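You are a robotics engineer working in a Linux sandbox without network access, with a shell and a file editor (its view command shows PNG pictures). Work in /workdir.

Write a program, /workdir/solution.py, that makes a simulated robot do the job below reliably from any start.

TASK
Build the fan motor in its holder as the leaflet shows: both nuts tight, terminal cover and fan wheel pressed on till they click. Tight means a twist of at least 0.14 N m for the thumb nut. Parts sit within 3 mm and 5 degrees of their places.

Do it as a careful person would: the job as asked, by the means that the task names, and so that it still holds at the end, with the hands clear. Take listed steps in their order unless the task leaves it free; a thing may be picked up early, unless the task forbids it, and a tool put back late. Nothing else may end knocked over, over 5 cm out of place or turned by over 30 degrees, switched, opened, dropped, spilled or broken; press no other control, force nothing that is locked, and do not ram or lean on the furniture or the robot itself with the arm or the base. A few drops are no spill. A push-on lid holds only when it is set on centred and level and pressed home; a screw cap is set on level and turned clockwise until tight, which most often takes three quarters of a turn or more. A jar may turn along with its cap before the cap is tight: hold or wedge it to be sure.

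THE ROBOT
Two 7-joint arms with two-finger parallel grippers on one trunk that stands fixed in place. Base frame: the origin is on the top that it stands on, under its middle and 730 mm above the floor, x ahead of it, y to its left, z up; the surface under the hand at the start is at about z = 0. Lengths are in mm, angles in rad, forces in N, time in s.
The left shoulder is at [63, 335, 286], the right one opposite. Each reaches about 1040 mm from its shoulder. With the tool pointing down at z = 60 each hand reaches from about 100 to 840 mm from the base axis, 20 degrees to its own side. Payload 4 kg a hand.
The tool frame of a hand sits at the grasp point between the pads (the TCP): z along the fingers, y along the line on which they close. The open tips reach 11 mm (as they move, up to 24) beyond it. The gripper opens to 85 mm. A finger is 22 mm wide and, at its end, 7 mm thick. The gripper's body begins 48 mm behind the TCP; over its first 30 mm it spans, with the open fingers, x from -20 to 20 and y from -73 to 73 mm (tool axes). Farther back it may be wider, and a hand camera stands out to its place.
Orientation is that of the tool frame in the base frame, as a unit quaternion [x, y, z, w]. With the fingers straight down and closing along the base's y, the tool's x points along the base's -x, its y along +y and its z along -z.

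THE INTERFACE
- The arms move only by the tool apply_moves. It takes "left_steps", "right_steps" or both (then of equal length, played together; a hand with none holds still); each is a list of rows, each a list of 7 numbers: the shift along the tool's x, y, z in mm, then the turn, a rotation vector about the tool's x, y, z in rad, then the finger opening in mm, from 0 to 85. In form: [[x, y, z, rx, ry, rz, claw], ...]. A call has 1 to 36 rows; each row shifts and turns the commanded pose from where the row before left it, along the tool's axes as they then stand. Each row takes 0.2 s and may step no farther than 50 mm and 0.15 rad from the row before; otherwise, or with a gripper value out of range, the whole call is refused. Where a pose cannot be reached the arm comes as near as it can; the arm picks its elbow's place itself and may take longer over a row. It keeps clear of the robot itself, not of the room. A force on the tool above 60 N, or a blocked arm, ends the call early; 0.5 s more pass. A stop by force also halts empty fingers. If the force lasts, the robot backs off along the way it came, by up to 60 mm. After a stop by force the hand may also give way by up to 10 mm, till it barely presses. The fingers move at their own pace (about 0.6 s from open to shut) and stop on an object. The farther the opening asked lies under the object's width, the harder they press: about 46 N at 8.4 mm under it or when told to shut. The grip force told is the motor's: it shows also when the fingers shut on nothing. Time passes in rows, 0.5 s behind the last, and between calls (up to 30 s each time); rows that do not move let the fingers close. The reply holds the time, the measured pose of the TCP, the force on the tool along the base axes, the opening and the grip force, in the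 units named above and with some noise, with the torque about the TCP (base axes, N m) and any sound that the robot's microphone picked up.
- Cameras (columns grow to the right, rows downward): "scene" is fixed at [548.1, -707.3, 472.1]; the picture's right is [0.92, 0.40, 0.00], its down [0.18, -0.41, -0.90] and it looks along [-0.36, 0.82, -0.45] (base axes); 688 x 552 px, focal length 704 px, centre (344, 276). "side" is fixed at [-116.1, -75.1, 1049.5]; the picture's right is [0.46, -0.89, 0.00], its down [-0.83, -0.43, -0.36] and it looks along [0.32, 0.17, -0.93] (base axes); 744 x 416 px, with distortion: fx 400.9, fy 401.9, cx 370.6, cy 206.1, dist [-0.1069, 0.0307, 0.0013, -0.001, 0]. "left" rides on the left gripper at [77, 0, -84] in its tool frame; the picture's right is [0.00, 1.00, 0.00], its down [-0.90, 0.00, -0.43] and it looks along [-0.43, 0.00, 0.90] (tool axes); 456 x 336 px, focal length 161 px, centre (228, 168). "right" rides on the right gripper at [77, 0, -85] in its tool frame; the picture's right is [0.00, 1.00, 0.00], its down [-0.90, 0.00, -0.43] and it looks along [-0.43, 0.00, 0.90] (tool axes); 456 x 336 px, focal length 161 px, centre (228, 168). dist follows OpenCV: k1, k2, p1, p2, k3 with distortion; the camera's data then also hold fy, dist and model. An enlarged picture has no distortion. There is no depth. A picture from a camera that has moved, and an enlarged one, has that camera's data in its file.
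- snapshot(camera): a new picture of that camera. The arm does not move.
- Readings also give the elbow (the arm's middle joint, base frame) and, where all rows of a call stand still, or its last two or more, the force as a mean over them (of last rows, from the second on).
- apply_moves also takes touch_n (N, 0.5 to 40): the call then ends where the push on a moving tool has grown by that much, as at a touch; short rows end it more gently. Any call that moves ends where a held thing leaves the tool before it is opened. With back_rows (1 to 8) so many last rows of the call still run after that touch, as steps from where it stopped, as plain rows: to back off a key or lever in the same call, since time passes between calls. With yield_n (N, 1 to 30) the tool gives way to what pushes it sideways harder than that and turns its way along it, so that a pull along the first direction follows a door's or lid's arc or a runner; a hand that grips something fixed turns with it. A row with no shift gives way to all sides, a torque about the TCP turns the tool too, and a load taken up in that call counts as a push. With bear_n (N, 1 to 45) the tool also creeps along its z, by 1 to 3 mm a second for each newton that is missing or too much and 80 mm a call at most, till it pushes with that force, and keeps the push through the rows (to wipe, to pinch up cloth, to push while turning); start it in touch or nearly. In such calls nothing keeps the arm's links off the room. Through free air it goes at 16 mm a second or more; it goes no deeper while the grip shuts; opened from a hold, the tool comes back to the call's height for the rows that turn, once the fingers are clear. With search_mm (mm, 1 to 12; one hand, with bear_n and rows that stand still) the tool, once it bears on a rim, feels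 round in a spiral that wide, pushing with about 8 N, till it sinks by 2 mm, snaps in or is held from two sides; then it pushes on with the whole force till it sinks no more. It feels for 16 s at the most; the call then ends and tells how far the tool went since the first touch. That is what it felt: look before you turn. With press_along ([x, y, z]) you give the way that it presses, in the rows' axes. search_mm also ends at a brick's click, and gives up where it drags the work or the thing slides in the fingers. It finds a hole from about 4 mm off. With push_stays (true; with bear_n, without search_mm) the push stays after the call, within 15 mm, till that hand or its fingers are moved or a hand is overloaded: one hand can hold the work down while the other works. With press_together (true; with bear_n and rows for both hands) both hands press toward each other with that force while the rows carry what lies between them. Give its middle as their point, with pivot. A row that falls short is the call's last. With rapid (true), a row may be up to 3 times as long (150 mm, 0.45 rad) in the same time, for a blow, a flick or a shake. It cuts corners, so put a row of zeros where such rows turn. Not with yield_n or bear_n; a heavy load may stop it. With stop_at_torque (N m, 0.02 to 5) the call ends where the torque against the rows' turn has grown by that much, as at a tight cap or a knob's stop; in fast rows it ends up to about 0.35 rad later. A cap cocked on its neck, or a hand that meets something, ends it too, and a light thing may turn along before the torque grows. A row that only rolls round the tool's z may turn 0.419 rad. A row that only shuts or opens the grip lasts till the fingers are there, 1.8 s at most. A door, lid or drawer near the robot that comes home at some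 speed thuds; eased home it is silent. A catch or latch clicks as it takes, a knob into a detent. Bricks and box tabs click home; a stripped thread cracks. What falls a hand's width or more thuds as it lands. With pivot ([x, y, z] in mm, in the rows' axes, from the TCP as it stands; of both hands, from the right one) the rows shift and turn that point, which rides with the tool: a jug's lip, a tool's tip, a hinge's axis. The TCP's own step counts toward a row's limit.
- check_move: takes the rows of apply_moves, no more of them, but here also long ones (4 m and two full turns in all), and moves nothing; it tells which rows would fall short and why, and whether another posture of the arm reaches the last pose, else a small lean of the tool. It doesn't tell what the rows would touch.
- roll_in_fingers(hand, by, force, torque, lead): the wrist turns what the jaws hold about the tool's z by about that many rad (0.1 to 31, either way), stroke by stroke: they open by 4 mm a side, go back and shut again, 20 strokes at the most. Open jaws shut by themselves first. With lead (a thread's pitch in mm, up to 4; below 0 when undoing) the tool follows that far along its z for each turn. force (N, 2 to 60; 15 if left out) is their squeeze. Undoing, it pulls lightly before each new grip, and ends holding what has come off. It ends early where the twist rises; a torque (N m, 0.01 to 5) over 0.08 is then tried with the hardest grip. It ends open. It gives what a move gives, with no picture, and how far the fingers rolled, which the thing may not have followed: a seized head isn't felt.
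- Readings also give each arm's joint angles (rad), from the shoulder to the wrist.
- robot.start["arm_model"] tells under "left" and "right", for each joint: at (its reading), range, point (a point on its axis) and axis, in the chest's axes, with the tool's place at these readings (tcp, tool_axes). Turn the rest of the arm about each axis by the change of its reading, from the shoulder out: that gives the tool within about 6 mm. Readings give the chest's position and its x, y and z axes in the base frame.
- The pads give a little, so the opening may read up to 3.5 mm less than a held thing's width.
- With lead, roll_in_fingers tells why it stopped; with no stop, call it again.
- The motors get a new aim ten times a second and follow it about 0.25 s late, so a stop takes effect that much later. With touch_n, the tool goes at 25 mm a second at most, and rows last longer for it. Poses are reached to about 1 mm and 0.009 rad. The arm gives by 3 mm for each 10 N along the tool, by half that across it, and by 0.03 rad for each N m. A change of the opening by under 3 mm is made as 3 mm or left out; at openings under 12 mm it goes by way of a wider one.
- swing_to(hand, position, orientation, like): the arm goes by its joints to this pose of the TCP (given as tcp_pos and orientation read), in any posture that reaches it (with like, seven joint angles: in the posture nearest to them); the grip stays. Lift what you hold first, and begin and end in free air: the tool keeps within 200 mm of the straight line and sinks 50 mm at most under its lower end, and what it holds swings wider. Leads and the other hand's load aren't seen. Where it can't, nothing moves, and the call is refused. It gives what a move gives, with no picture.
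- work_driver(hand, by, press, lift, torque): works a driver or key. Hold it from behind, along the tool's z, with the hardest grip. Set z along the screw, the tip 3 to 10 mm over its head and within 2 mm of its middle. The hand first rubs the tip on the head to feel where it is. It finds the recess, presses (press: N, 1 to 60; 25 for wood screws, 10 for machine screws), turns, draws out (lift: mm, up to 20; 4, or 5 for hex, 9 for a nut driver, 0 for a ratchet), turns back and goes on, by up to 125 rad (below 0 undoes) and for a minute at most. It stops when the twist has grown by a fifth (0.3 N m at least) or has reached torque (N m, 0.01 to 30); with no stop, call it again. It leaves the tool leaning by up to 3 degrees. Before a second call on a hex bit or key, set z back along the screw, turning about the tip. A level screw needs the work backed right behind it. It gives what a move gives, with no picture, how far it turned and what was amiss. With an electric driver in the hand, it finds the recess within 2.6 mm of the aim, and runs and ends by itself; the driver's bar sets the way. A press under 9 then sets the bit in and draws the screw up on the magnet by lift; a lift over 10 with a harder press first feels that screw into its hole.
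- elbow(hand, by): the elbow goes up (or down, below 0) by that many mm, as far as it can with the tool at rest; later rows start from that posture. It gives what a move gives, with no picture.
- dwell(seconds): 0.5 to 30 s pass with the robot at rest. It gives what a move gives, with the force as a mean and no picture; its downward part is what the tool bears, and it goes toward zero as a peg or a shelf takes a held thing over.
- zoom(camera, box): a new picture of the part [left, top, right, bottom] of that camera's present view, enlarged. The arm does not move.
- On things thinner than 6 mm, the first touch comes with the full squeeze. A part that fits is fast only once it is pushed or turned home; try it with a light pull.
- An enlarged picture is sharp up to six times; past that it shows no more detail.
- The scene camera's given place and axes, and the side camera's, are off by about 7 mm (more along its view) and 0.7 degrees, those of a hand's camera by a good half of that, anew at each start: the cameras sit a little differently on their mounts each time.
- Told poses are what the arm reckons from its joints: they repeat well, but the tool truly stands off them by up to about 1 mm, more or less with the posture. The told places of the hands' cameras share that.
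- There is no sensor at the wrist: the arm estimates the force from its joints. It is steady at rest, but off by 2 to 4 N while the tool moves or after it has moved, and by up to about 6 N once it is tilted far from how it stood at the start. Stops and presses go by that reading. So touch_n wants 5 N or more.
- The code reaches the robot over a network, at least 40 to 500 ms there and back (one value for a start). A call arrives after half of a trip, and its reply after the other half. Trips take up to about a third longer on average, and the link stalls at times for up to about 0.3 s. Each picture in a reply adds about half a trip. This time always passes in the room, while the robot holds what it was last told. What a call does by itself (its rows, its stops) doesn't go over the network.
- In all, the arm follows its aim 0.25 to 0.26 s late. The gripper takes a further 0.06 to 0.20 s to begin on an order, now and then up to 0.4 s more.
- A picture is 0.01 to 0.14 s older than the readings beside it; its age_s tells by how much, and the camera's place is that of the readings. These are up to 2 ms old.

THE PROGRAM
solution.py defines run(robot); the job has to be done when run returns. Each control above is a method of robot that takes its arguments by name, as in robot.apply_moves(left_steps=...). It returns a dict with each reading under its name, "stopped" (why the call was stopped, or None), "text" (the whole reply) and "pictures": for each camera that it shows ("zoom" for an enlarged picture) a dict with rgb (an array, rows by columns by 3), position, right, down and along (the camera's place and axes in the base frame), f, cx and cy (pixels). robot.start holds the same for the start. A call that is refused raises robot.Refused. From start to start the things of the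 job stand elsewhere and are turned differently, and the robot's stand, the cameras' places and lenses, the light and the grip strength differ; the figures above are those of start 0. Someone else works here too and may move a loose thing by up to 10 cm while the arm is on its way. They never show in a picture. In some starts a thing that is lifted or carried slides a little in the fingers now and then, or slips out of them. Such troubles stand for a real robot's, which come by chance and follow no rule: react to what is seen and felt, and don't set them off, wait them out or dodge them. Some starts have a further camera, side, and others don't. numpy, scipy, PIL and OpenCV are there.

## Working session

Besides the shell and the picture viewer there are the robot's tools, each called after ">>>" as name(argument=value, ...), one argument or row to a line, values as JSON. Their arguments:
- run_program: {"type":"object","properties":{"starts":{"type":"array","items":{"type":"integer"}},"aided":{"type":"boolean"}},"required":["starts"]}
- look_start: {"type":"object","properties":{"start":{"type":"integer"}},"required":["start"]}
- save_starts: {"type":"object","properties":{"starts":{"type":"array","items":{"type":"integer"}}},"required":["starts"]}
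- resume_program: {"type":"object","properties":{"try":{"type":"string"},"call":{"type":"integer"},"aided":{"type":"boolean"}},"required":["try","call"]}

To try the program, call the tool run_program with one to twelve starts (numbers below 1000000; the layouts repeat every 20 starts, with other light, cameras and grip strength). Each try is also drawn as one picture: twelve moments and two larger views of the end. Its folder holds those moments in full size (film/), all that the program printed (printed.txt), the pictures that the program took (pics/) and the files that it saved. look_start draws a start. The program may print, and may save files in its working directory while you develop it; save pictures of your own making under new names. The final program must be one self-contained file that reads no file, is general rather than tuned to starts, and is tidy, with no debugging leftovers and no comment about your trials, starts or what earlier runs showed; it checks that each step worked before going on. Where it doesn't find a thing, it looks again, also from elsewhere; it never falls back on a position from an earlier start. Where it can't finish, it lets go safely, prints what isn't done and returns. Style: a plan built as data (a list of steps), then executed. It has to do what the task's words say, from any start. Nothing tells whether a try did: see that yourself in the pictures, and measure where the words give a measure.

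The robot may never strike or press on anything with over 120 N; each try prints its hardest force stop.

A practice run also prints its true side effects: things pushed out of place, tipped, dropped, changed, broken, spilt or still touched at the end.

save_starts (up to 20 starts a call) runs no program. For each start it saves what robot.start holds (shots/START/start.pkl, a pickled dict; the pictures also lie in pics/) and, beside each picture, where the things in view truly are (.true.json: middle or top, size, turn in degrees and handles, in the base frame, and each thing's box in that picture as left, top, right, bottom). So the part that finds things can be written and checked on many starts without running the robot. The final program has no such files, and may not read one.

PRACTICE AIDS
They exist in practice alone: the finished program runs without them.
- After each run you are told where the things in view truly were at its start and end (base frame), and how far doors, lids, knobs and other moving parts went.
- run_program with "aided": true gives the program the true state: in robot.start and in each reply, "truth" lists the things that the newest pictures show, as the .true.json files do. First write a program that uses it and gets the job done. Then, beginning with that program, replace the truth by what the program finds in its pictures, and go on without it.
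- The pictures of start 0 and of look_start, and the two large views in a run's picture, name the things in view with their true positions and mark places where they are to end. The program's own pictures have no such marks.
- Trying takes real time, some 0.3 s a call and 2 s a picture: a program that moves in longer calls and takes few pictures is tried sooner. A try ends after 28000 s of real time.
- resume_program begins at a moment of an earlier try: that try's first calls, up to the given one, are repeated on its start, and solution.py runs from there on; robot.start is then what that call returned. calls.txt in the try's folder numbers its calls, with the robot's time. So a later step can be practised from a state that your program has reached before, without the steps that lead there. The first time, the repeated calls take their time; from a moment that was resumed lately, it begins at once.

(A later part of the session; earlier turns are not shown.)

```bash
cd /workdir && cat src/i_build.py
```

```text
# ---------------------------------------------------------------- building the motor

NUT_PITCH = 0.8
NUT_TORQUE = 0.25
ATTEMPTS = 5


@dataclass
class Step:
    """What to do, with which part, where its foot ends in the bracket's frame, and at what height it enters."""
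    action: str
    kind: str = ""
    seat: tuple = ()
    entry: float = STUD_TOP

    def __str__(self):
        return f"{self.action.replace('_', ' ')} {self.kind}".strip()


class Builder(Carrier):
    """The actions of the plan. Each raises Trouble unless it finds that it has worked."""

    def carry_out(self, step):
        self.tried = []
        for attempt in range(ATTEMPTS):
            try:
                self.retrying = attempt > 0
                if self.retrying:
                    self.let_go()
                return getattr(self, step.action)(step)
            except Trouble as trouble:
                print(f"{step}: {trouble}")
        raise Trouble(f"{step} failed {ATTEMPTS} times")

    def watch_motor(self, hand, close=()):
        """Finds the motor anew as this hand sees it from where it is."""
        views = [hand.look(moved(self.motor, SHAPES["bracket"].corners * (1, 1, 0.8) + (0, 0, PLATE)), 4), *close]
        for view in views if hand.holding else ():
            view.blinds.append((hand.holding.shape, view.tool @ hand.holding.pose))
        motor, built = self.motor, self.assembly()

        def sight(view, shape, pose):
            others = [other for other in built if other[1] is not pose]
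            return view, shape, others, lambda values: inverse(view.camera) @ motor @ twist(values) @ inverse(motor) @ pose

        fit = fit_edges([sight(view, *solid) for view in views for solid in built], (2, 2, 1, 0, 0, 0.015),
                        (12, 8, 5, 3, 2, 1.5, 1.5))
        if fit.support < 0.3 or abs(motor[2, 3] + fit.values[2]) > 2.5:
            raise Trouble("the bracket does not show in its holder")
        self.motor = motor @ twist(fit.values)

    def stand_over(self, seat, height):
        """Brings the handier hand upright over a point of the motor. Returns it and its yaw on the motor."""
        options = []
        for hand, yaw in itertools.product(self.hands, SIDES):
            tool = self.motor @ shift(*seat[:2], height) @ pointing_down(yaw)
            joints = self.posture(hand, tool, 30)
            if joints is not None:
                cost = np.abs(joints - hand.joints).max() + 10 * max(0, abs(joints[6]) - 1.6)
                options.append((cost + distance(tool, hand.tool) / 100, hand, yaw, tool, joints))
        if not options:
            raise Trouble("no hand gets over the motor")
        _, hand, yaw, tool, joints = min(options, key=lambda option: option[0])
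        hand.go(claw=30, rest=1)
        self.travel(hand, tool, joints)
        hand.go(rest=2)
        self.watch_motor(hand)
        return hand, yaw

    def height_on_motor(self, hand, kind, place, highest):
        """How far the part shows above a place in the bracket's frame, or None if it is not seen over it."""
        shape, pose = SHAPES[kind], self.motor @ place
        others = [solid for solid in self.assembly() if distance(solid[1], pose) > 7 or solid[0] is not shape]
        view = hand.look(moved(pose, np.vstack([shape.corners, shape.corners + (0, 0, highest)])), 6)
        period = MARKS[kind].period if kind == "fan" else 0
        poses = [pose @ standing(0, 0, yaw, z) for z in np.arange(-2, highest + 1) for yaw in np.arange(0, period + 0.01, 0.04)]
        pose = search_edges(view, view.edges(shape, pose, others), poses, 2.0)
        fit = refit([view], shape, pose, (0.4, 0.4, 2, 0.01, 0.01, 0.02 * bool(MARKS[kind].period)), others)
        if likeness(view, kind, fit, others, on_mat=False) < 0.35:
            return None
        return fit.pose[2, 3] - (self.motor @ place)[2, 3]

    # -- sliding a part on

    def grasp_for(self, step):
        seat = self.motor @ shift(*step.seat)
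        period = MARKS[step.kind].period

        def goals(tool):
            if period >= np.pi:
                return [seat @ turn(z=yaw) for yaw in np.arange(0, 6, period)]
            return [seat @ turn(z=yaw - np.arctan2(-tool[1, 0], -tool[0, 0])) for yaw in SIDES]

        leans = ALL_LEANS if step.kind == "rotor" else SLIGHT_LEANS
        grasps = [self.best_grasp(thing, goals, leans, self.top + 12 - step.seat[2])
                  for thing in self.loose if thing.kind == step.kind]
        return min(filter(None, grasps), key=lambda grasp: grasp.cost, default=None)

    def fetch(self, step):
        things = [thing for thing in self.loose if thing.kind == step.kind]
        if not things:
            raise Trouble(f"no {step.kind} is in sight")
        grasp = self.grasp_for(step)
        if grasp is None:
            self.move_nearer(things[0])
            grasp = self.grasp_for(step)
        if grasp is None:
            raise Trouble(f"no grasp on the {step.kind} fits the motor")
        self.pick(grasp)
        return grasp

    def lower(self, hand, step, place):
        """Lines the held part up over its place and lowers it, feeling for the hole if it stops short."""
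        part = hand.holding

        def tool(height):
            return self.motor @ shift(z=height - step.seat[2]) @ place @ inverse(part.pose)

        def foot():
            return (inverse(self.motor) @ hand.tool @ part.pose)[2, 3]

        hand.glide(tool(self.top + 12), step=10, rest=3)
        close = hand.look(moved(hand.tool @ part.pose, np.vstack([part.shape.corners, (0, 0, -20)])), 6)
        self.watch_held(hand, close)
        self.watch_motor(hand, [close])
        hand.glide(tool(self.top + 6), tool(step.entry + 4), step=5, rest=2, touch_n=15)
        hand.go(tool(step.seat[2] - 6), step=1.5, touch_n=12)
        for _ in range(2):
            if foot() > step.seat[2] + 2 and hand.grips:
                hand.go(rest=3, bear_n=14, search_mm=3, press_along=(-hand.aim[2, :3]).tolist())
        if not hand.grips:
            raise Trouble(f"the {part.kind} has slipped out")
        return foot() < max(step.seat[2] + 2, step.entry - 8)

    def slide_on(self, step):
        if self.retrying:
            self.find_parts()
            if self.missing[step.kind] and self.found_on_motor(step):
                return
        grasp = self.fetch(step)
        hand, place = grasp.hand, inverse(self.motor) @ grasp.goal
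        for other in self.hands:
            other.sounds = ""
        self.travel(hand, shift(z=self.top + 12 - step.seat[2]) @ grasp.goal @ inverse(hand.holding.pose), grasp.goal_posture)
        if not any(self.lower(hand, step, place) for _ in range(3)):
            raise Trouble(f"the {step.kind} does not go on")
        hand.holding = None
        hand.go(claw=grasp.grip.width + 8, rest=2)
        hand.rise(max(self.top, step.seat[2] + grasp.thing.shape.height) + 45)
        hand.go(rest=2)
        height = self.height_on_motor(hand, step.kind, place, 6)
        if height is None or abs(height) > 2.5:
            raise Trouble(f"the {step.kind} does not show at its seat")
        self.fitted.append(Thing(step.kind, place))

    def found_on_motor(self, step):
        """Looks for a part that is missing from the table over its seat. One that hangs above it counts as loose."""
        hand, _ = self.stand_over(step.seat, 190)
        place = shift(*step.seat)
        height = self.height_on_motor(hand, step.kind, place, step.entry - step.seat[2])
        if height is not None and height < 2.5:
            self.fitted.append(Thing(step.kind, place))
            return True
        if height is not None:
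            self.loose.append(Thing(step.kind, self.motor @ shift(z=height) @ place))
        return False

    # -- fastening

    def strokes(self, hand, count, squeeze, sink):
        """Turns the nut between the fingers, in strokes short enough to keep them off the shaft."""
        opened, shut = 28.0, GRIPS["nut"][0].width - squeeze
        rows = [[0, 0, 0, 0, 0, -0.34, opened]] * 5 + [[0, 0, sink, 0, 0, 0, shut]] + [[0, 0, 0, 0, 0, 0.34, shut]] * 5
        rows += [[0, 0, 0, 0, 0, 0, shut], [0, 0, 0, 0, 0, 0, opened]]
        for _ in range(count):
            stopped = hand.call("apply_moves", **{hand.side + "_steps": rows})["stopped"]
            hand.aim = hand.tool if stopped else hand.aim @ shift(z=sink)
            if stopped:
                raise Trouble(stopped)

    def screw_tight(self, step):
        nut, grip = self.fitted[-1], GRIPS["nut"][0]
        hand, yaw = self.stand_over(step.seat, self.top + 45)
        height = self.height_on_motor(hand, "nut", shift(*step.seat), 8)
        if height is None:
            raise Trouble("the nut does not show on its stud")
        tool = self.motor @ shift(*step.seat) @ shift(z=max(height, 0)) @ grip.tool(yaw, 0)
        hand.glide(shift(z=15) @ tool, claw=28, step=15)
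        hand.glide(tool, step=3, touch_n=12)
        hand.glide(tool @ turn(z=0.85))
        count = int(max(height, 0) / NUT_PITCH * 2 * np.pi / 1.7) + 3
        self.strokes(hand, count, 3, max(height, 0) / count)
        self.strokes(hand, 2, 6, 0)
        hand.glide(hand.aim @ turn(z=-1.25), rest=1)
        reply = hand.call("roll_in_fingers", hand=hand.side, by=0.8, force=15, torque=NUT_TORQUE)
        hand.aim, hand.claw = hand.tool, hand.opening
        hand.rise(self.top + 45)
        hand.go(rest=2)
        height = self.height_on_motor(hand, "nut", shift(*step.seat), 8)
        if "rose to the torque" not in reply["text"] or height is None or height > 2:
            raise Trouble("the nut is not tight yet")
        nut.pose = shift(*step.seat)

    def press_home(self, step):
        """Presses the part with the shut finger tips, harder and harder, till it clicks."""
        part = self.fitted[-1]

        def clicked():
            return any("snap" in hand.sounds for hand in self.hands)

        if not clicked():
            hand, yaw = self.stand_over(step.seat, self.top + 45)
            tool = self.motor @ shift(*step.seat) @ shift(z=part.shape.height + tip_reach(0)) @ pointing_down(yaw)
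            hand.go(claw=0, rest=3)
            if hand.opening > 3:
                raise Trouble("the fingers do not shut")
            hand.glide(shift(z=12) @ tool, step=8)
            hand.go(shift(z=-4) @ tool, step=1, touch_n=8)
            for force in (22, 30, 38, 45):
                if not clicked():
                    hand.go(rest=6, bear_n=force)
            hand.rise(self.top + 45)
        if not clicked():
            raise Trouble(f"the {step.kind} has not clicked")
        part.pose[2, 3] = step.seat[2]

    def check_motor(self, step):
        """Checks that the finished motor stands in its holder."""
        self.stand_over((-45, 0), self.top + 60)

    def withdraw(self):
        self.let_go()
        for hand in self.hands:
            self.park(hand)


# ---------------------------------------------------------------- the plan

PLAN = [
    Step("find_bracket"),
    Step("find_parts"),
    Step("slide_on", "bush", (-STUD, 0, PLATE)),
    Step("slide_on", "bush", (STUD, 0, PLATE)),
    Step("slide_on", "bridge", (0, 0, 26)),
    Step("slide_on", "stator", (0, 0, 40)),
    Step("slide_on", "rotor", (0, 0, 24), entry=40),
    Step("slide_on", "spacer", (-STUD, 0, 54)),
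    Step("slide_on", "spacer", (STUD, 0, 54)),
    Step("slide_on", "collar", (0, 0, 64), entry=100),
    Step("slide_on", "strap", (0, 0, 73), entry=100),
    Step("slide_on", "nut", (-STUD, 0, 86)),
    Step("screw_tight", "nut", (-STUD, 0, 81)),
    Step("slide_on", "nut", (STUD, 0, 86)),
    Step("screw_tight", "nut", (STUD, 0, 81)),
    Step("slide_on", "cover", (0, TERMINAL, 64), entry=70),
    Step("press_home", "cover", (0, TERMINAL, 63)),
    Step("slide_on", "fan", (0, 0, 88.5), entry=100),
    Step("press_home", "fan", (0, 0, 87)),
    Step("check_motor"),
]


def run(robot):
    builder = Builder(robot, [step.kind for step in PLAN if step.action == "slide_on"])
    for index, step in enumerate(PLAN):
        try:
            builder.carry_out(step)
        except Trouble as trouble:
            print(f"{trouble}. Not done:", ", ".join(map(str, PLAN[index:])))
            break
    try:
        builder.withdraw()
    except Trouble as trouble:
        print(f"The hands are not parked: {trouble}")
```

```bash
cd /workdir && cat src/h_work.py
```

```text
# ---------------------------------------------------------------- taking parts up and setting them down

SIDES = (0.0, np.pi)
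ENDS = (np.pi / 2, -np.pi / 2)
ROUND = tuple(np.arange(24) * np.pi / 12)
SLIGHT_LEANS = (0.0, 0.2, -0.2)
ALL_LEANS = SLIGHT_LEANS + (0.4, -0.4, 0.55, -0.55, 0.7, 0.85)
HOVER = 85.0


@dataclass
class Grip:
    """A way to hold a part: its width there, how high on it the finger tips end, and the tool's yaws."""
    width: float
    tips: float
    yaws: tuple = ROUND
    squeeze: float = 6.0
    at: tuple = (0.0, 0.0)
    cost: float = 0.0

    @property
    def opening(self):
        return min(self.width + 11, 85.0)

    def tool(self, yaw, pitch):
        """The tool's pose in the part's frame."""
        aside = np.clip(-16 * np.sin(pitch), -6, 6)
        height = self.tips + (11 - abs(aside)) * abs(np.sin(pitch))
        return shift(*self.at, height) @ pointing_down(yaw, pitch) @ shift(-aside, 0, -tip_reach(self.width))


BAR_GRIPS = [Grip(22, 2, SIDES), Grip(76, 2, ENDS, cost=1.0)] + [Grip(22, 2, SIDES, at=(x, 0), cost=0.8) for x in (-20, 20)]
GRIPS = {
    "bush": [Grip(16, 4, squeeze=5)],
    "spacer": [Grip(12.3, 5)],
    "collar": [Grip(15, 2)],
    "nut": [Grip(21.5, 12)],
    "cover": [Grip(12.6, 4.5, SIDES), Grip(20.6, 4.5, ENDS, cost=0.5)],
    "bridge": BAR_GRIPS,
    "strap": BAR_GRIPS,
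    "stator": [Grip(72, 2, ENDS, 9, (0, 9))],
    "rotor": [Grip(15, 32.8), Grip(6, 46, cost=0.5)],
    "fan": [Grip(22, 35)],
}


@dataclass
class Grasp:
    """A hand, its pose on a thing, and where the thing is to go, with the postures above either place."""
    hand: Hand
    thing: Thing
    grip: Grip
    tool: np.ndarray
    posture: np.ndarray
    goal: np.ndarray
    goal_posture: np.ndarray
    cost: float


class Carrier(Scout):
    """Picks parts up, and sets them down on the table."""

    def __init__(self, robot, kinds):
        super().__init__(robot, kinds)
        self.tried = []

    def best_grasp(self, thing, goals, leans, rise):
        """The easiest grasp that suits both the thing's place and one of the poses that goals(tool) gives."""
        options = []
        for hand, grip, pitch in itertools.product(self.hands, GRIPS[thing.kind], leans):
            for yaw in grip.yaws:
                tool = grip.tool(yaw, pitch)
                wrist = moved(thing.pose @ tool, (0, 0, -WRIST_BEHIND_TCP))
                if hand.arm.in_reach(wrist):
                    stretch = abs(np.linalg.norm(wrist - hand.arm.shoulder) - 450) / 300
                    crossing = max(0, -hand.sign * wrist[1]) / 500
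                    fingers = placed(thing.pose @ tool, finger_balls(grip.opening))
                    cramp = max(0, 10 - self.room_gap(fingers, thing)) / 10
                    repeats = sum(other is hand and np.linalg.norm(earlier - wrist) < 40
                                  and axis @ (thing.pose @ tool)[:3, 0] > 0.7 for other, earlier, axis in self.tried)
                    cost = 3 * abs(pitch) + grip.cost + stretch ** 2 + crossing + cramp + 0.7 * repeats
                    options.append((cost, hand, grip, tool))
        best = None
        for cost, hand, grip, tool in sorted(options, key=lambda option: option[0]):
            if best and cost > best.cost:
                break
            posture = self.posture_above(hand, thing.pose @ tool, grip.opening, HOVER)
            if posture is None:
                continue
            cost += 0.03 * abs(posture[6] - hand.joints[6]) + 0.2 * max(0, abs(posture[6]) - 2.4)
            for goal in goals(tool):
                if best and cost > best.cost:
                    break
                there = self.posture_above(hand, goal @ tool, grip.opening, rise)
                if there is not None:
                    total = cost + 0.03 * abs(there[6] - posture[6]) + 0.5 * max(0, abs(there[6]) - 2.2)
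                    if best is None or total < best.cost:
                        best = Grasp(hand, thing, grip, tool, posture, goal, there, total)
        return best

    def neighbours(self, thing):
        return [(shape, pose) for shape, pose in self.solids(thing) if distance(pose, thing.pose) < 160]

    def pick(self, grasp):
        hand, thing, grip, shape = grasp.hand, grasp.thing, grasp.grip, grasp.thing.shape
        spin = 0.05 * bool(MARKS[thing.kind].period)
        tool = thing.pose @ grasp.tool
        self.tried.append((hand, moved(tool, (0, 0, -WRIST_BEHIND_TCP)), tool[:3, 0]))
        hand.go(claw=grip.opening, rest=1)
        self.travel(hand, shift(z=HOVER) @ tool, grasp.posture)
        hand.go(rest=2)
        view, others = hand.look(moved(thing.pose, shape.corners), 12), self.neighbours(thing)
        nearby = [shift(x, y) @ thing.pose for x in range(-7, 8) for y in range(-7, 8)]
        pose = search_edges(view, view.edges(shape, thing.pose, others), nearby, 2.0)
        fit = refit([view], shape, pose, (2, 2, 0, 0, 0, spin), others)
        if likeness(view, thing.kind, fit, others, on_mat=thing.pose[2, 3] < 3) < 0.45:
            self.mistaken.append(thing)
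            raise Trouble(f"the {thing.kind} is not where it was seen")
        thing.pose = fit.pose
        tool = thing.pose @ grasp.tool
        hand.glide(shift(z=HOVER - 15) @ tool, shift(z=shape.height + 6 - grip.tips) @ tool)
        hand.glide(tool, step=4, rest=1, touch_n=10)
        hand.go(claw=grip.width - grip.squeeze, rest=3)
        if not hand.grips or abs(hand.opening - grip.width + 1.5) > 4:
            raise Trouble(f"the fingers missed the {thing.kind}")
        view = hand.look(moved(thing.pose, shape.corners))
        centred = view.tool @ inverse(grasp.tool)
        centred[2, 3] = thing.pose[2, 3]
        fit = refit([view], shape, centred, (1, 1, 0, 0, 0, spin / 2), others)
        if fit.support < 0.4:
            raise Trouble(f"the {thing.kind} does not sit well in the fingers")
        hand.holding = Thing(thing.kind, inverse(view.tool) @ fit.pose)
        self.loose.remove(thing)
        hand.glide(shift(z=12) @ hand.aim, step=4)
        hand.glide(shift(z=HOVER - 12) @ hand.aim, step=25)

    def watch_held(self, hand, view):
        """Checks that the part is still in the fingers, and finds how it sits there."""
        part = hand.holding
        if not hand.grips:
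            raise Trouble(f"the {part.kind} has slipped out")
        fit = refit([view], part.shape, view.tool @ part.pose, (1, 0.5, 0.3, 0.003, 0.01, 0.01), axes=view.tool)
        if fit.support < 0.4:
            raise Trouble(f"the {part.kind} has shifted in the fingers")
        part.pose = inverse(view.tool) @ fit.pose

    def free_places(self, shape):
        """Poses on the table, within easy reach, at which the shape has room round it for the fingers."""
        radius = np.linalg.norm(shape.corners[0, :2] - shape.middle[:2]) + 30
        spots = [(x, y) for x in range(180, 441, 20) for y in range(-300, 301, 20) if abs(y - self.motor[1, 3]) < 300]
        spots.sort(key=lambda spot: np.hypot(spot[0] - 300, spot[1] / 2))
        places = []
        for spot in spots:
            if len(places) < 4 and all(np.hypot(*np.subtract(spot, place)) > 70 for place in places):
                if self.room_gap(np.array([(*spot, 10, radius)])) > 0:
                    places.append(spot)
        return [standing(*spot, yaw) @ shift(*-shape.middle[:2]) for spot in places for yaw in ROUND[::3]]

    def set_down(self, hand, goal, posture):
        part = hand.holding
        self.travel(hand, shift(z=HOVER) @ goal @ inverse(part.pose), posture)
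        tool = goal @ inverse(part.pose)
        hand.glide(shift(z=14) @ tool, step=20)
        hand.go(shift(z=-6) @ tool, step=1, touch_n=7)
        hand.go(claw=hand.opening + 11, rest=2)
        hand.holding = None
        self.loose.append(Thing(part.kind, goal))
        hand.glide(shift(z=HOVER) @ hand.aim, step=15)

    def move_nearer(self, thing):
        """Brings a part that stands awkwardly to a place where it can be taken from straight above."""
        places = self.free_places(thing.shape)
        grasp = self.best_grasp(thing, lambda tool: places, ALL_LEANS, HOVER)
        if grasp is None:
            raise Trouble(f"the {thing.kind} is out of reach")
        self.pick(grasp)
        self.set_down(grasp.hand, grasp.goal, grasp.goal_posture)

    def let_go(self):
        """Frees both hands and lifts them clear. A part that is being carried goes back on the table."""
        for hand in self.hands:
            if hand.holding and hand.grips:
                hand.rise(self.top + 12 - (hand.aim @ hand.holding.pose)[2, 3] + hand.aim[2, 3])
                for goal in self.free_places(hand.holding.shape):
                    posture = self.posture_above(hand, goal @ inverse(hand.holding.pose), min(hand.opening + 11, 85), HOVER)
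                    if posture is not None:
                        self.set_down(hand, goal, posture)
                        break
                else:
                    raise Trouble(f"there is no room to set the {hand.holding.kind} down")
            hand.holding = None
            if hand.grips:
                hand.go(claw=hand.opening + 9, rest=2)
            hand.rise(self.top + 50)
```

```bash
cd /workdir && cat src/a_geometry.py src/b_shapes.py src/c_vision.py
```

```text
"""Builds the fan motor in its holder, following the leaflet.

The parts are found with the hand cameras by fitting their shapes to the edges in the pictures.
PLAN lists the leaflet's steps; each is carried out and then checked. Lengths are in mm.
"""
import functools
import itertools
from collections import Counter
from dataclasses import dataclass, field

import cv2
import numpy as np
from scipy import ndimage
from scipy.spatial.transform import Rotation


# ---------------------------------------------------------------- poses (4 x 4 matrices)

def shift(x=0.0, y=0.0, z=0.0):
    pose = np.eye(4)
    pose[:3, 3] = x, y, z
    return pose


def turn(x=0.0, y=0.0, z=0.0):
    """The turn by a rotation vector, in rad."""
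    pose = np.eye(4)
    pose[:3, :3] = cv2.Rodrigues(np.array([x, y, z], float))[0]
    return pose


def twist(six):
    return shift(*six[:3]) @ turn(*six[3:6])


def inverse(pose):
    back = np.eye(4)
    back[:3, :3] = pose[:3, :3].T
    back[:3, 3] = -pose[:3, :3].T @ pose[:3, 3]
    return back


def moved(pose, points):
    return np.asarray(points, float) @ pose[:3, :3].T + pose[:3, 3]


def rotation_vector(pose):
    return Rotation.from_matrix(pose[:3, :3]).as_rotvec()


def heading(pose):
    return np.arctan2(pose[1, 0], pose[0, 0])


def tilt(pose):
    return np.arccos(np.clip(pose[2, 2], -1, 1))


def distance(a, b):
    return float(np.linalg.norm(a[:3, 3] - b[:3, 3]))


def standing(x, y, yaw=0.0, z=0.0):
    return shift(x, y, z) @ turn(z=yaw)


def pointing_down(yaw, pitch=0.0, roll=0.0):
    """Tool orientation. At yaw 0 the camera is on the robot's side; pitch leans the wrist away from it."""
    return turn(z=yaw) @ turn(y=pitch) @ turn(x=roll) @ np.diag([-1.0, 1.0, -1.0, 1.0])


def unit(vectors):
    return vectors / np.maximum(np.linalg.norm(vectors, axis=-1, keepdims=True), 1e-9)
# ---------------------------------------------------------------- shapes of the parts

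def outline(half, corner, spacing):
    """Points along a rounded rectangle about the origin, with their outward normals."""
    points, normals = [], []
    core = np.array(half) - corner
    for k, signs in enumerate(((1, 1), (-1, 1), (-1, -1), (1, -1))):
        centre = core * signs
        count = int(np.ceil(corner * np.pi / 2 / spacing)) if corner > 0.9 else 0
        for angle in (k + (np.arange(count) + 0.5) / max(count, 1)) * np.pi / 2:
            normals.append((np.cos(angle), np.sin(angle)))
            points.append(centre + corner * np.array(normals[-1]))
        normal = np.array([-np.sin(k * np.pi / 2), np.cos(k * np.pi / 2)])
        length = 2 * core[k % 2]
        count = int(round(length / spacing))
        for along in (np.arange(count) + 0.5) * length / max(count, 1):
            normals.append(normal)
            points.append(centre + corner * normal + along * np.array([-normal[1], normal[0]]))
    return np.array(points), np.array(normals)


@dataclass
class Prism:
    """An upright prism over a rounded rectangle. `shows` names its edges that are looked for."""
    half: tuple
    z: tuple
    corner: float = 0.0
    at: tuple = (0.0, 0.0)
    holes: tuple = ()
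    shows: str = "top bottom sides holes"

    def distance(self, points, holes=False):
        x = np.abs(points[..., 0] - self.at[0]) - self.half[0] + self.corner
        y = np.abs(points[..., 1] - self.at[1]) - self.half[1] + self.corner
        flat = np.hypot(np.maximum(x, 0), np.maximum(y, 0)) + np.minimum(np.maximum(x, y), 0) - self.corner
        for hx, hy, radius in self.holes if holes else ():
            flat = np.maximum(flat, radius - np.hypot(points[..., 0] - hx, points[..., 1] - hy))
        z = np.maximum(self.z[0] - points[..., 2], points[..., 2] - self.z[1])
        return np.hypot(np.maximum(flat, 0), np.maximum(z, 0)) + np.minimum(np.maximum(flat, z), 0)

    def hides(self, points, eye):
        """Which of the points lie behind this prism as seen from the eye."""
        rays = eye - points
        rays[np.abs(rays) < 1e-9] = 1e-9
        low = (np.r_[np.subtract(self.at, self.half), self.z[0]] - points) / rays
        high = (np.r_[np.add(self.at, self.half), self.z[1]] - points) / rays
        enter = np.maximum(np.minimum(low, high).max(1), 0)
        leave = np.minimum(np.maximum(low, high).min(1), 1)
        hidden = enter < leave
        if hidden.any() and (self.corner or self.holes):
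            along = np.linspace(enter[hidden], leave[hidden], 10).T[:, :, None]
            probes = points[hidden, None] + along * rays[hidden, None]
            hidden[hidden] = (self.distance(probes, holes=True) < 1e-6).any(1)
        return hidden

    def rims(self, spacing):
        """Level edges, each as points, directions, and the way out of the material."""
        loops = []
        points, normals = outline(self.half, self.corner, spacing)
        for name, z, up in (("bottom", self.z[0], 0.3), ("top", self.z[1], 1.0)):
            if name in self.shows:
                loops.append((points + self.at, normals, z, up))
        for x, y, radius in self.holes if "holes" in self.shows else ():
            points, normals = outline((radius, radius), radius, min(spacing, radius / 2.5))
            loops.append((points + (x, y), -normals, self.z[1], 1.0))
        return [np.column_stack([p, np.full(len(p), z), -n[:, 1], n[:, 0], 0 * n[:, 0], n, np.full(len(p), up)])
                for p, n, z, up in loops]

    def flanks(self, eye, spacing):
        """Upright edges: sharp corners, and where a round corner turns away from the eye."""
        if "sides" not in self.shows:
            return []
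        heights = np.arange(self.z[0] + spacing, self.z[1] - spacing / 2, 1.5 * spacing)
        lines = []
        for signs in itertools.product((1, -1), repeat=2):
            centre = self.at + (np.array(self.half) - self.corner) * signs
            normals = [unit(np.array(signs, float))]
            if self.corner:
                towards = eye[:2] - centre
                span = np.linalg.norm(towards)
                opening = np.arccos(min(1.0, self.corner / span))
                angles = np.arctan2(towards[1], towards[0]) + np.array([opening, -opening])
                normals = [n for n in np.column_stack([np.cos(angles), np.sin(angles)])
                           if (n * signs >= 0).all() and span > 2 * self.corner + 15]
            lines += [[(*(centre + self.corner * n), z, 0, 0, 1, *n, 0) for z in heights] for n in normals]
        return [np.array(line) for line in lines if line]


def disc(radius, low, high, bore=0.0, at=(0.0, 0.0), shows="top bottom sides holes"):
    return Prism((radius, radius), (low, high), radius, at, ((*at, bore),) if bore else (), shows)


def bevelled(radius, low, high, bore=0.0, at=(0.0, 0.0), bevel=0.5, foot=True, mouth=0.6):
    """A ring or pin with bevelled top edges."""
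    return [disc(radius, low + (bevel if foot else 0), high - bevel, bore, at),
            disc(radius - bevel, high - bevel, high, bore and bore + mouth, at, "top holes")]


@dataclass
class Shape:
    """Prisms, further edges (`curves`), and further room that it takes up (`swept`)."""
    prisms: list
    spacing: float = 1.2
    curves: list = field(default_factory=list)
    swept: list = field(default_factory=list)

    def __post_init__(self):
        self.rims = self.curves + [rim for prism in self.prisms for rim in prism.rims(self.spacing)]
        self.height = max(prism.z[1] for prism in self.prisms)
        extent = np.vstack([np.add(prism.at, np.outer((1, -1), prism.half)) for prism in self.prisms]
                           + [curve[:, :2] for curve in self.curves])
        low, high = extent.min(0), extent.max(0)
        self.corners = np.array(list(itertools.product(*zip(low, high), (0.0, self.height))))
        self.middle = self.corners.mean(0)
        self.radius = np.linalg.norm(self.corners[0] - self.middle)
        hull = np.vstack([rim[::4, :3] for rim in self.rims] + [(*self.middle[:2], 0)])
        self.balls = np.column_stack([hull, np.ones(len(hull))])

    def edges(self, eye):
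        return self.rims + [line for prism in self.prisms for line in prism.flanks(eye, self.spacing)]

    def distance(self, points):
        return np.min([prism.distance(points, holes=True) for prism in self.prisms + self.swept], 0)

    def hides(self, points, eye, swept=False):
        return np.any([prism.hides(points, eye) for prism in self.prisms + self.swept * swept], 0)


def fan_blades():
    """The rims of the five pitched blades: straight flanks and an oval tip."""
    angles = np.linspace(-1.95, 1.95, 31)
    tip = np.column_stack([44 + 18 * np.cos(angles), 21.7 * np.sin(angles)])
    flank = np.linspace((13, -6.9), tip[0], 10, endpoint=False)
    rim = np.column_stack([np.vstack([flank, tip, flank[::-1] * (1, -1)]), np.zeros(51)])
    along = unit(np.gradient(rim, axis=0))
    blades = [shift(z=28.4) @ turn(z=k * 2 * np.pi / 5) @ turn(x=0.29) for k in range(5)]
    return [np.column_stack([moved(blade, rim), along @ blade[:3, :3].T, 0 * rim + (0, 0, 1)]) for blade in blades]


PLATE = 14.0
STUD = 28.0
STUD_TOP = 91.7
STUD_HOLES = ((-STUD, 0, 2.75), (STUD, 0, 2.75))
TERMINAL = 46.0

SHAPES = {
    "bracket": Shape(
        [Prism((58, 55), (6, PLATE), 3, (0, 15), tuple((x, y, 2.6) for x in (-48, 48) for y in (-28, 58)), "top holes"),
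         Prism((9.9, 6), (PLATE, 39.6), 0, (0, TERMINAL))]
        + [prism for x in (-STUD, STUD) for prism in (disc(2.5, PLATE, 90.5, at=(x, 0), shows="sides"),
                                                      disc(1.5, 90.5, STUD_TOP, at=(x, 0), shows="top"))], 2.5,
        swept=[Prism((75, 72), (0, 16), 0, (0, 15))]),
    "bush": Shape([disc(8, 0.4, 11.6, 2.8)]),
    "spacer": Shape(bevelled(6.15, 0, 19, 2.8), 1.0),
    "collar": Shape(bevelled(7.5, 0, 8, 3.3)),
    "nut": Shape([disc(7, 0.3, 8), disc(10.6, 8.5, 19.7, 3.0)]),
    "cover": Shape([Prism((10.25, 6.25), (0, 13.8))]),
    "bridge": Shape([Prism((38, 11), (0.2, 8), 8), disc(8, 8.3, 10.6, 3.2)]
                    + [disc(6, 8.3, 13.7, 2.75, (x, 0)) for x in (-STUD, STUD)], 1.5),
    "strap": Shape([Prism((38, 11), (0.2, 8), 8, holes=STUD_HOLES), disc(8, 8.3, 10.6, 3.2)], 1.5),
    "stator": Shape(
        [Prism((36, 25), (0, 14), 6, holes=STUD_HOLES + ((0, 0, 15.6),)),
         Prism((16, 14), (0, 22), 4, (0, TERMINAL), shows=""), Prism((8, 4), (22, 29.2), 0, (0, TERMINAL))]
        + [prism for sign in (-1, 1) for prism in (Prism((5.2, 15.4), (0, 13.7), 0, (sign * 24.6, 40.4)),
                                                   Prism((1, 16), (0, 25), 0, (sign * 18, 47), shows="top"))], 2.0),
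    "rotor": Shape([disc(3, 0, 18, shows="sides"), disc(15, 18.5, 30.7), disc(7.4, 31, 39.8),
                    disc(3, 40, 75, shows="bottom sides"), disc(2, 75, 76, shows="top")]),
    "fan": Shape([disc(11, 0, 28, shows=""), disc(11, 28.4, 47)], 2.0, fan_blades(),
                 [disc(26, 23, 32.4), disc(62, 21, 35, 26)]),
}


def finger_shape(opening):
    """What the fingers hide, in the tool frame."""
    face, tip = opening / 2, tip_reach(opening)
    return Shape([Prism(half, z, at=(0, sign * y), shows="") for sign in (1, -1) for half, z, y in (
        ((12, 5), (tip - 12, tip + 1), face + 5.1), ((12.5, 8), (tip - 38, tip - 12), face + 8.1),
        ((21, 20), (-75, tip - 38), max(face - 25, 0) + 21))])
# ---------------------------------------------------------------- fitting shapes to pictures

MAT, PLAIN, BLUE, GOLD, ORANGE, RED, GLARE, UNSEEN = range(8)
TABLE = ((-100, 760), (-700, 820))


def mat_tone(picture):
    """The log colour of the green mat, which serves as the camera's white balance."""
    red, green, blue = picture["rgb"].astype(float).transpose(2, 0, 1)
    return np.log(np.median(picture["rgb"][(green > 1.08 * red) & (green > 1.03 * blue)], 0) + 16)


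class View:
    """A picture, the pose of its camera, its colours and its edges. `blinds` are shapes that block the sight."""

    def __init__(self, picture, camera, mat, blinds=()):
        self.rgb = picture["rgb"]
        self.focal = picture["f"]
        self.centre = np.array([picture["cx"], picture["cy"]]) - 0.5
        self.size = np.array(self.rgb.shape[1::-1])
        self.camera = camera
        self.mat = mat
        self.blinds = list(blinds)
        self._slopes = {}

    def crop(self, points, margin=12):
        pixels = self.project(points)
        low = np.clip(pixels.min(0) - margin, 0, self.size - 8).astype(int)
        high = np.clip(pixels.max(0) + margin, low + 8, self.size).astype(int)
        cx, cy = self.centre + 0.5 - low
        picture = dict(rgb=self.rgb[low[1]:high[1], low[0]:high[0]], f=self.focal, cx=cx, cy=cy)
        return View(picture, self.camera, self.mat, self.blinds)

    def tone(self, blur):
        """The log colour, with the mat's as zero."""
        return cv2.GaussianBlur(np.log(self.rgb + np.float32(16)) - self.mat.astype(np.float32), (0, 0), blur)

    def colours(self):
        red, green, blue = cv2.split(self.tone(0.7))
        vividness, hue = cv2.cartToPolar(red - green - 0.2, blue - green - 0.11, angleInDegrees=True)
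        colours = np.full(hue.shape, PLAIN, np.uint8)
        for colour, low, high in ((RED, 0, 30), (BLUE, 90, 165), (GOLD, 240, 298), (ORANGE, 298, 333), (RED, 333, 361)):
            colours[(vividness > 0.22) & (hue >= low) & (hue < high)] = colour
        colours[(np.hypot(red - green, blue - green) < 0.11) & (green > -0.8)] = MAT
        colours[(colours <= PLAIN) & (self.rgb[..., :2].min(-1) > 235)] = GLARE
        return colours

    def on_table(self, layer, cell, height=0.0, outside=UNSEEN):
        """A layer of the picture, laid out on a level grid over the table: rows along x, columns along y."""
        grid = np.array([[0, cell, TABLE[0][0]], [cell, 0, TABLE[1][0]], [0, 0, height], [0, 0, 1]])
        lens = np.array([[self.focal, 0, self.centre[0]], [0, self.focal, self.centre[1]], [0, 0, 1]])
        size = [len(np.arange(*span, cell)) for span in TABLE[::-1]]
        return cv2.warpPerspective(layer, lens @ inverse(self.camera)[:3] @ grid, size, borderValue=outside,
                                   flags=cv2.INTER_NEAREST | cv2.WARP_INVERSE_MAP)

    def silhouette(self, shape, pose, others=(), swept=False):
        """Colours on a grid round the shape, where the shape shows in it, and where other things do."""
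        corners = self.project(moved(pose, shape.middle + 1.25 * (shape.corners - shape.middle)))
        low, high = np.maximum(corners.min(0) - 6, 0), np.minimum(corners.max(0) + 6, self.size - 1)
        stride = int(max(high - low) / 60) + 1
        pixels = np.mgrid[int(low[0]):int(max(high[0], low[0] + 1)):stride,
                          int(low[1]):int(max(high[1], low[1] + 1)):stride].T.clip(0, self.size - 1)
        rays = np.dstack([(pixels - self.centre) / self.focal, np.ones(pixels.shape[:2])]).reshape(-1, 3)
        middle = moved(inverse(self.camera) @ pose, shape.middle)[2]
        to_shape = inverse(pose) @ self.camera
        inside = shape.hides(moved(to_shape, rays * (middle + 2 * shape.radius)), to_shape[:3, 3], swept)
        blocked = ~self.unhidden(moved(self.camera, rays * middle), others)
        return self.colours[pixels[..., 1], pixels[..., 0]], *(mask.reshape(pixels.shape[:2]) for mask in (inside, blocked))

    def pixels(self, local):
        """Where points given in the camera's frame show."""
        return local[..., :2] / np.maximum(local[..., 2:], 1.0) * self.focal + self.centre

    def project(self, points):
        return self.pixels(moved(inverse(self.camera), points))

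    def covers(self, pixels, margin=3):
        return np.all((pixels > margin) & (pixels < self.size - 1 - margin), -1)

    def scale(self, point):
        """Pixels per mm at that point."""
        return self.focal / max(moved(inverse(self.camera), point)[2], 1.0)

    def slopes(self, blur):
        if blur not in self._slopes:
            soft = self.tone(blur)
            self._slopes[blur] = [cv2.Sobel(soft, cv2.CV_32F, 1 - k, k) * (0.31 * np.hypot(blur, 0.8)) for k in (0, 1)]
        return self._slopes[blur]

    def contrast(self, pixels, normals, blur):
        """The step in log colour across the normals, for pixels of shape (rows, columns, 2)."""
        pixels = pixels.astype(np.float32)
        dx, dy = (cv2.remap(slope, pixels, None, cv2.INTER_LINEAR) for slope in self.slopes(blur))
        return np.sqrt(((dx * normals[..., :1] + dy * normals[..., 1:]) ** 2).mean(-1))

    def unhidden(self, points, others=()):
        free = self.covers(self.project(points))
        for shape, pose in [*self.blinds, *others]:
            back = inverse(pose)
            free[free] = ~shape.hides(moved(back, points[free]), moved(back, self.camera[:3, 3]))
        return free

    def edges(self, shape, pose, others=()):
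        """The shape's edge points that can be seen, with their directions, in the shape's frame."""
        edges = np.vstack(shape.edges(moved(inverse(pose), self.camera[:3, 3])))
        free = self.unhidden(moved(pose, edges[:, :3] + 0.25 * edges[:, 6:]), [(shape, pose), *others])
        return edges[free, :6]

    def trace(self, edges, to_camera):
        """Pixels of edge points, and the normals of the edges there."""
        pixels = self.pixels(moved(to_camera, edges[:, :3]))
        along = unit(self.pixels(moved(to_camera, edges[:, :3] + 0.2 * edges[:, 3:6])) - pixels)
        return pixels, along[:, ::-1] * (-1, 1)

    def nearest_edges(self, pixels, normals, reach):
        """For each pixel, how far along its normal the likeliest edge lies, and that edge's contrast."""
        steps = np.linspace(-1.6, 1.6, 33) * reach
        blur = 0.7 if reach < 5 else 1.2
        profile = self.contrast(pixels[:, None] + steps[:, None] * normals[:, None], normals[:, None], blur)
        before, here, after = profile[:, :-2], profile[:, 1:-1], profile[:, 2:]
        merit = (here >= before) * (here > after) * np.sqrt(here) * np.exp(-0.5 * (steps[1:-1] / (0.7 * reach)) ** 2)
        best = (np.arange(len(pixels)), merit.argmax(1))
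        bend = np.minimum(before[best] - 2 * here[best] + after[best], -1e-9)
        fine = np.clip(0.5 * (before[best] - after[best]) / bend, -0.5, 0.5) * (steps[1] - steps[0])
        return steps[1:-1][best[1]] + fine, here[best] * (merit[best] > 0)


@dataclass
class Fit:
    values: np.ndarray
    support: float
    count: int
    spread: np.ndarray
    pose: np.ndarray = None


def fit_edges(sights, sigmas, reaches):
    """Adjusts unknowns, each zero give or take its sigma, till the edges of shapes lie on those of pictures.

    A sight is (view, shape, others, to_camera), where to_camera(unknowns) gives the shape's pose in the
    camera's frame and `others` are (shape, pose) pairs that may hide it.
    """
    sigmas = np.asarray(sigmas, float)
    values = np.zeros(len(sigmas))
    free = np.flatnonzero(sigmas > 0)
    support, spread, edges = np.zeros(0), sigmas.copy(), []
    for round_, reach in enumerate(reaches):
        if round_ % 3 == 0:
            edges = [view.edges(shape, view.camera @ to_camera(values), others)
                     for view, shape, others, to_camera in sights]
        slopes, offsets, contrasts = [], [], []
        for (view, _, _, to_camera), points in zip(sights, edges):
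            if len(points) == 0:
                continue
            pixels, normals = view.trace(points, to_camera(values))
            nudged = [view.pixels(moved(to_camera(values + 1e-3 * sigmas * (np.arange(len(values)) == k)),
                                        points[:, :3])) for k in free]
            slopes.append(np.stack([((other - pixels) * normals).sum(1) * 1e3 for other in nudged], 1))
            offset, contrast = view.nearest_edges(pixels, normals, reach)
            offsets.append(offset)
            contrasts.append(contrast)
        if not slopes:
            break
        slope, offset, contrast = np.vstack(slopes), np.concatenate(offsets), np.concatenate(contrasts)
        clear = np.clip((contrast - 0.025) / 0.08, 0, 1)
        step = np.zeros(len(free))
        for _ in range(4):
            weight = clear / (1 + ((offset - slope @ step) / (0.4 * reach)) ** 2) ** 2 / 1.5 ** 2
            normal = slope.T @ (slope * weight[:, None]) + np.eye(len(free))
            step = np.linalg.solve(normal, slope.T @ (weight * offset) - values[free] / sigmas[free])
        values[free] += step * sigmas[free]
        spread[free] = np.sqrt(np.diag(np.linalg.inv(normal))) * sigmas[free]
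        support = clear * (np.abs(offset - slope @ step) < 1.3)
    return Fit(values, float(support.mean()) if len(support) else 0.0, len(support), spread)


def refit(views, shape, pose, sigmas, others=(), reaches=(8, 5, 3, 2, 1.5, 1.5), axes=np.eye(4)):
    """Fits a shape's shift along the axes and its turn about them, through its own middle."""
    pivot = axes.copy()
    pivot[:3, 3] = moved(pose, shape.middle)
    local = inverse(pivot) @ pose

    def sight(view):
        return view, shape, others, lambda values: inverse(view.camera) @ pivot @ twist(values) @ local

    fit = fit_edges([sight(view) for view in views], sigmas, reaches)
    fit.pose = pivot @ twist(fit.values) @ local
    return fit


def search_edges(view, edges, poses, blur):
    """Of the poses, the one that lays the edge points best on edges of the picture."""
    if len(edges) == 0:
        return poses[0]
    edges, merits = edges[::len(edges) // 150 + 1], []
    both = np.vstack([edges[:, :3], edges[:, :3] + 0.2 * edges[:, 3:6]])
    for first in range(0, len(poses), 300):
        to_camera = inverse(view.camera) @ np.array(poses[first:first + 300])
        pixels, ahead = np.split(view.pixels(both @ to_camera[:, :3, :3].swapaxes(1, 2) + to_camera[:, None, :3, 3]), 2, 1)
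        contrast = view.contrast(pixels, unit(ahead - pixels)[..., ::-1] * (-1, 1), blur)
        merits.append((contrast / (contrast + 0.15)).sum(1))
    return poses[np.concatenate(merits).argmax()]
```

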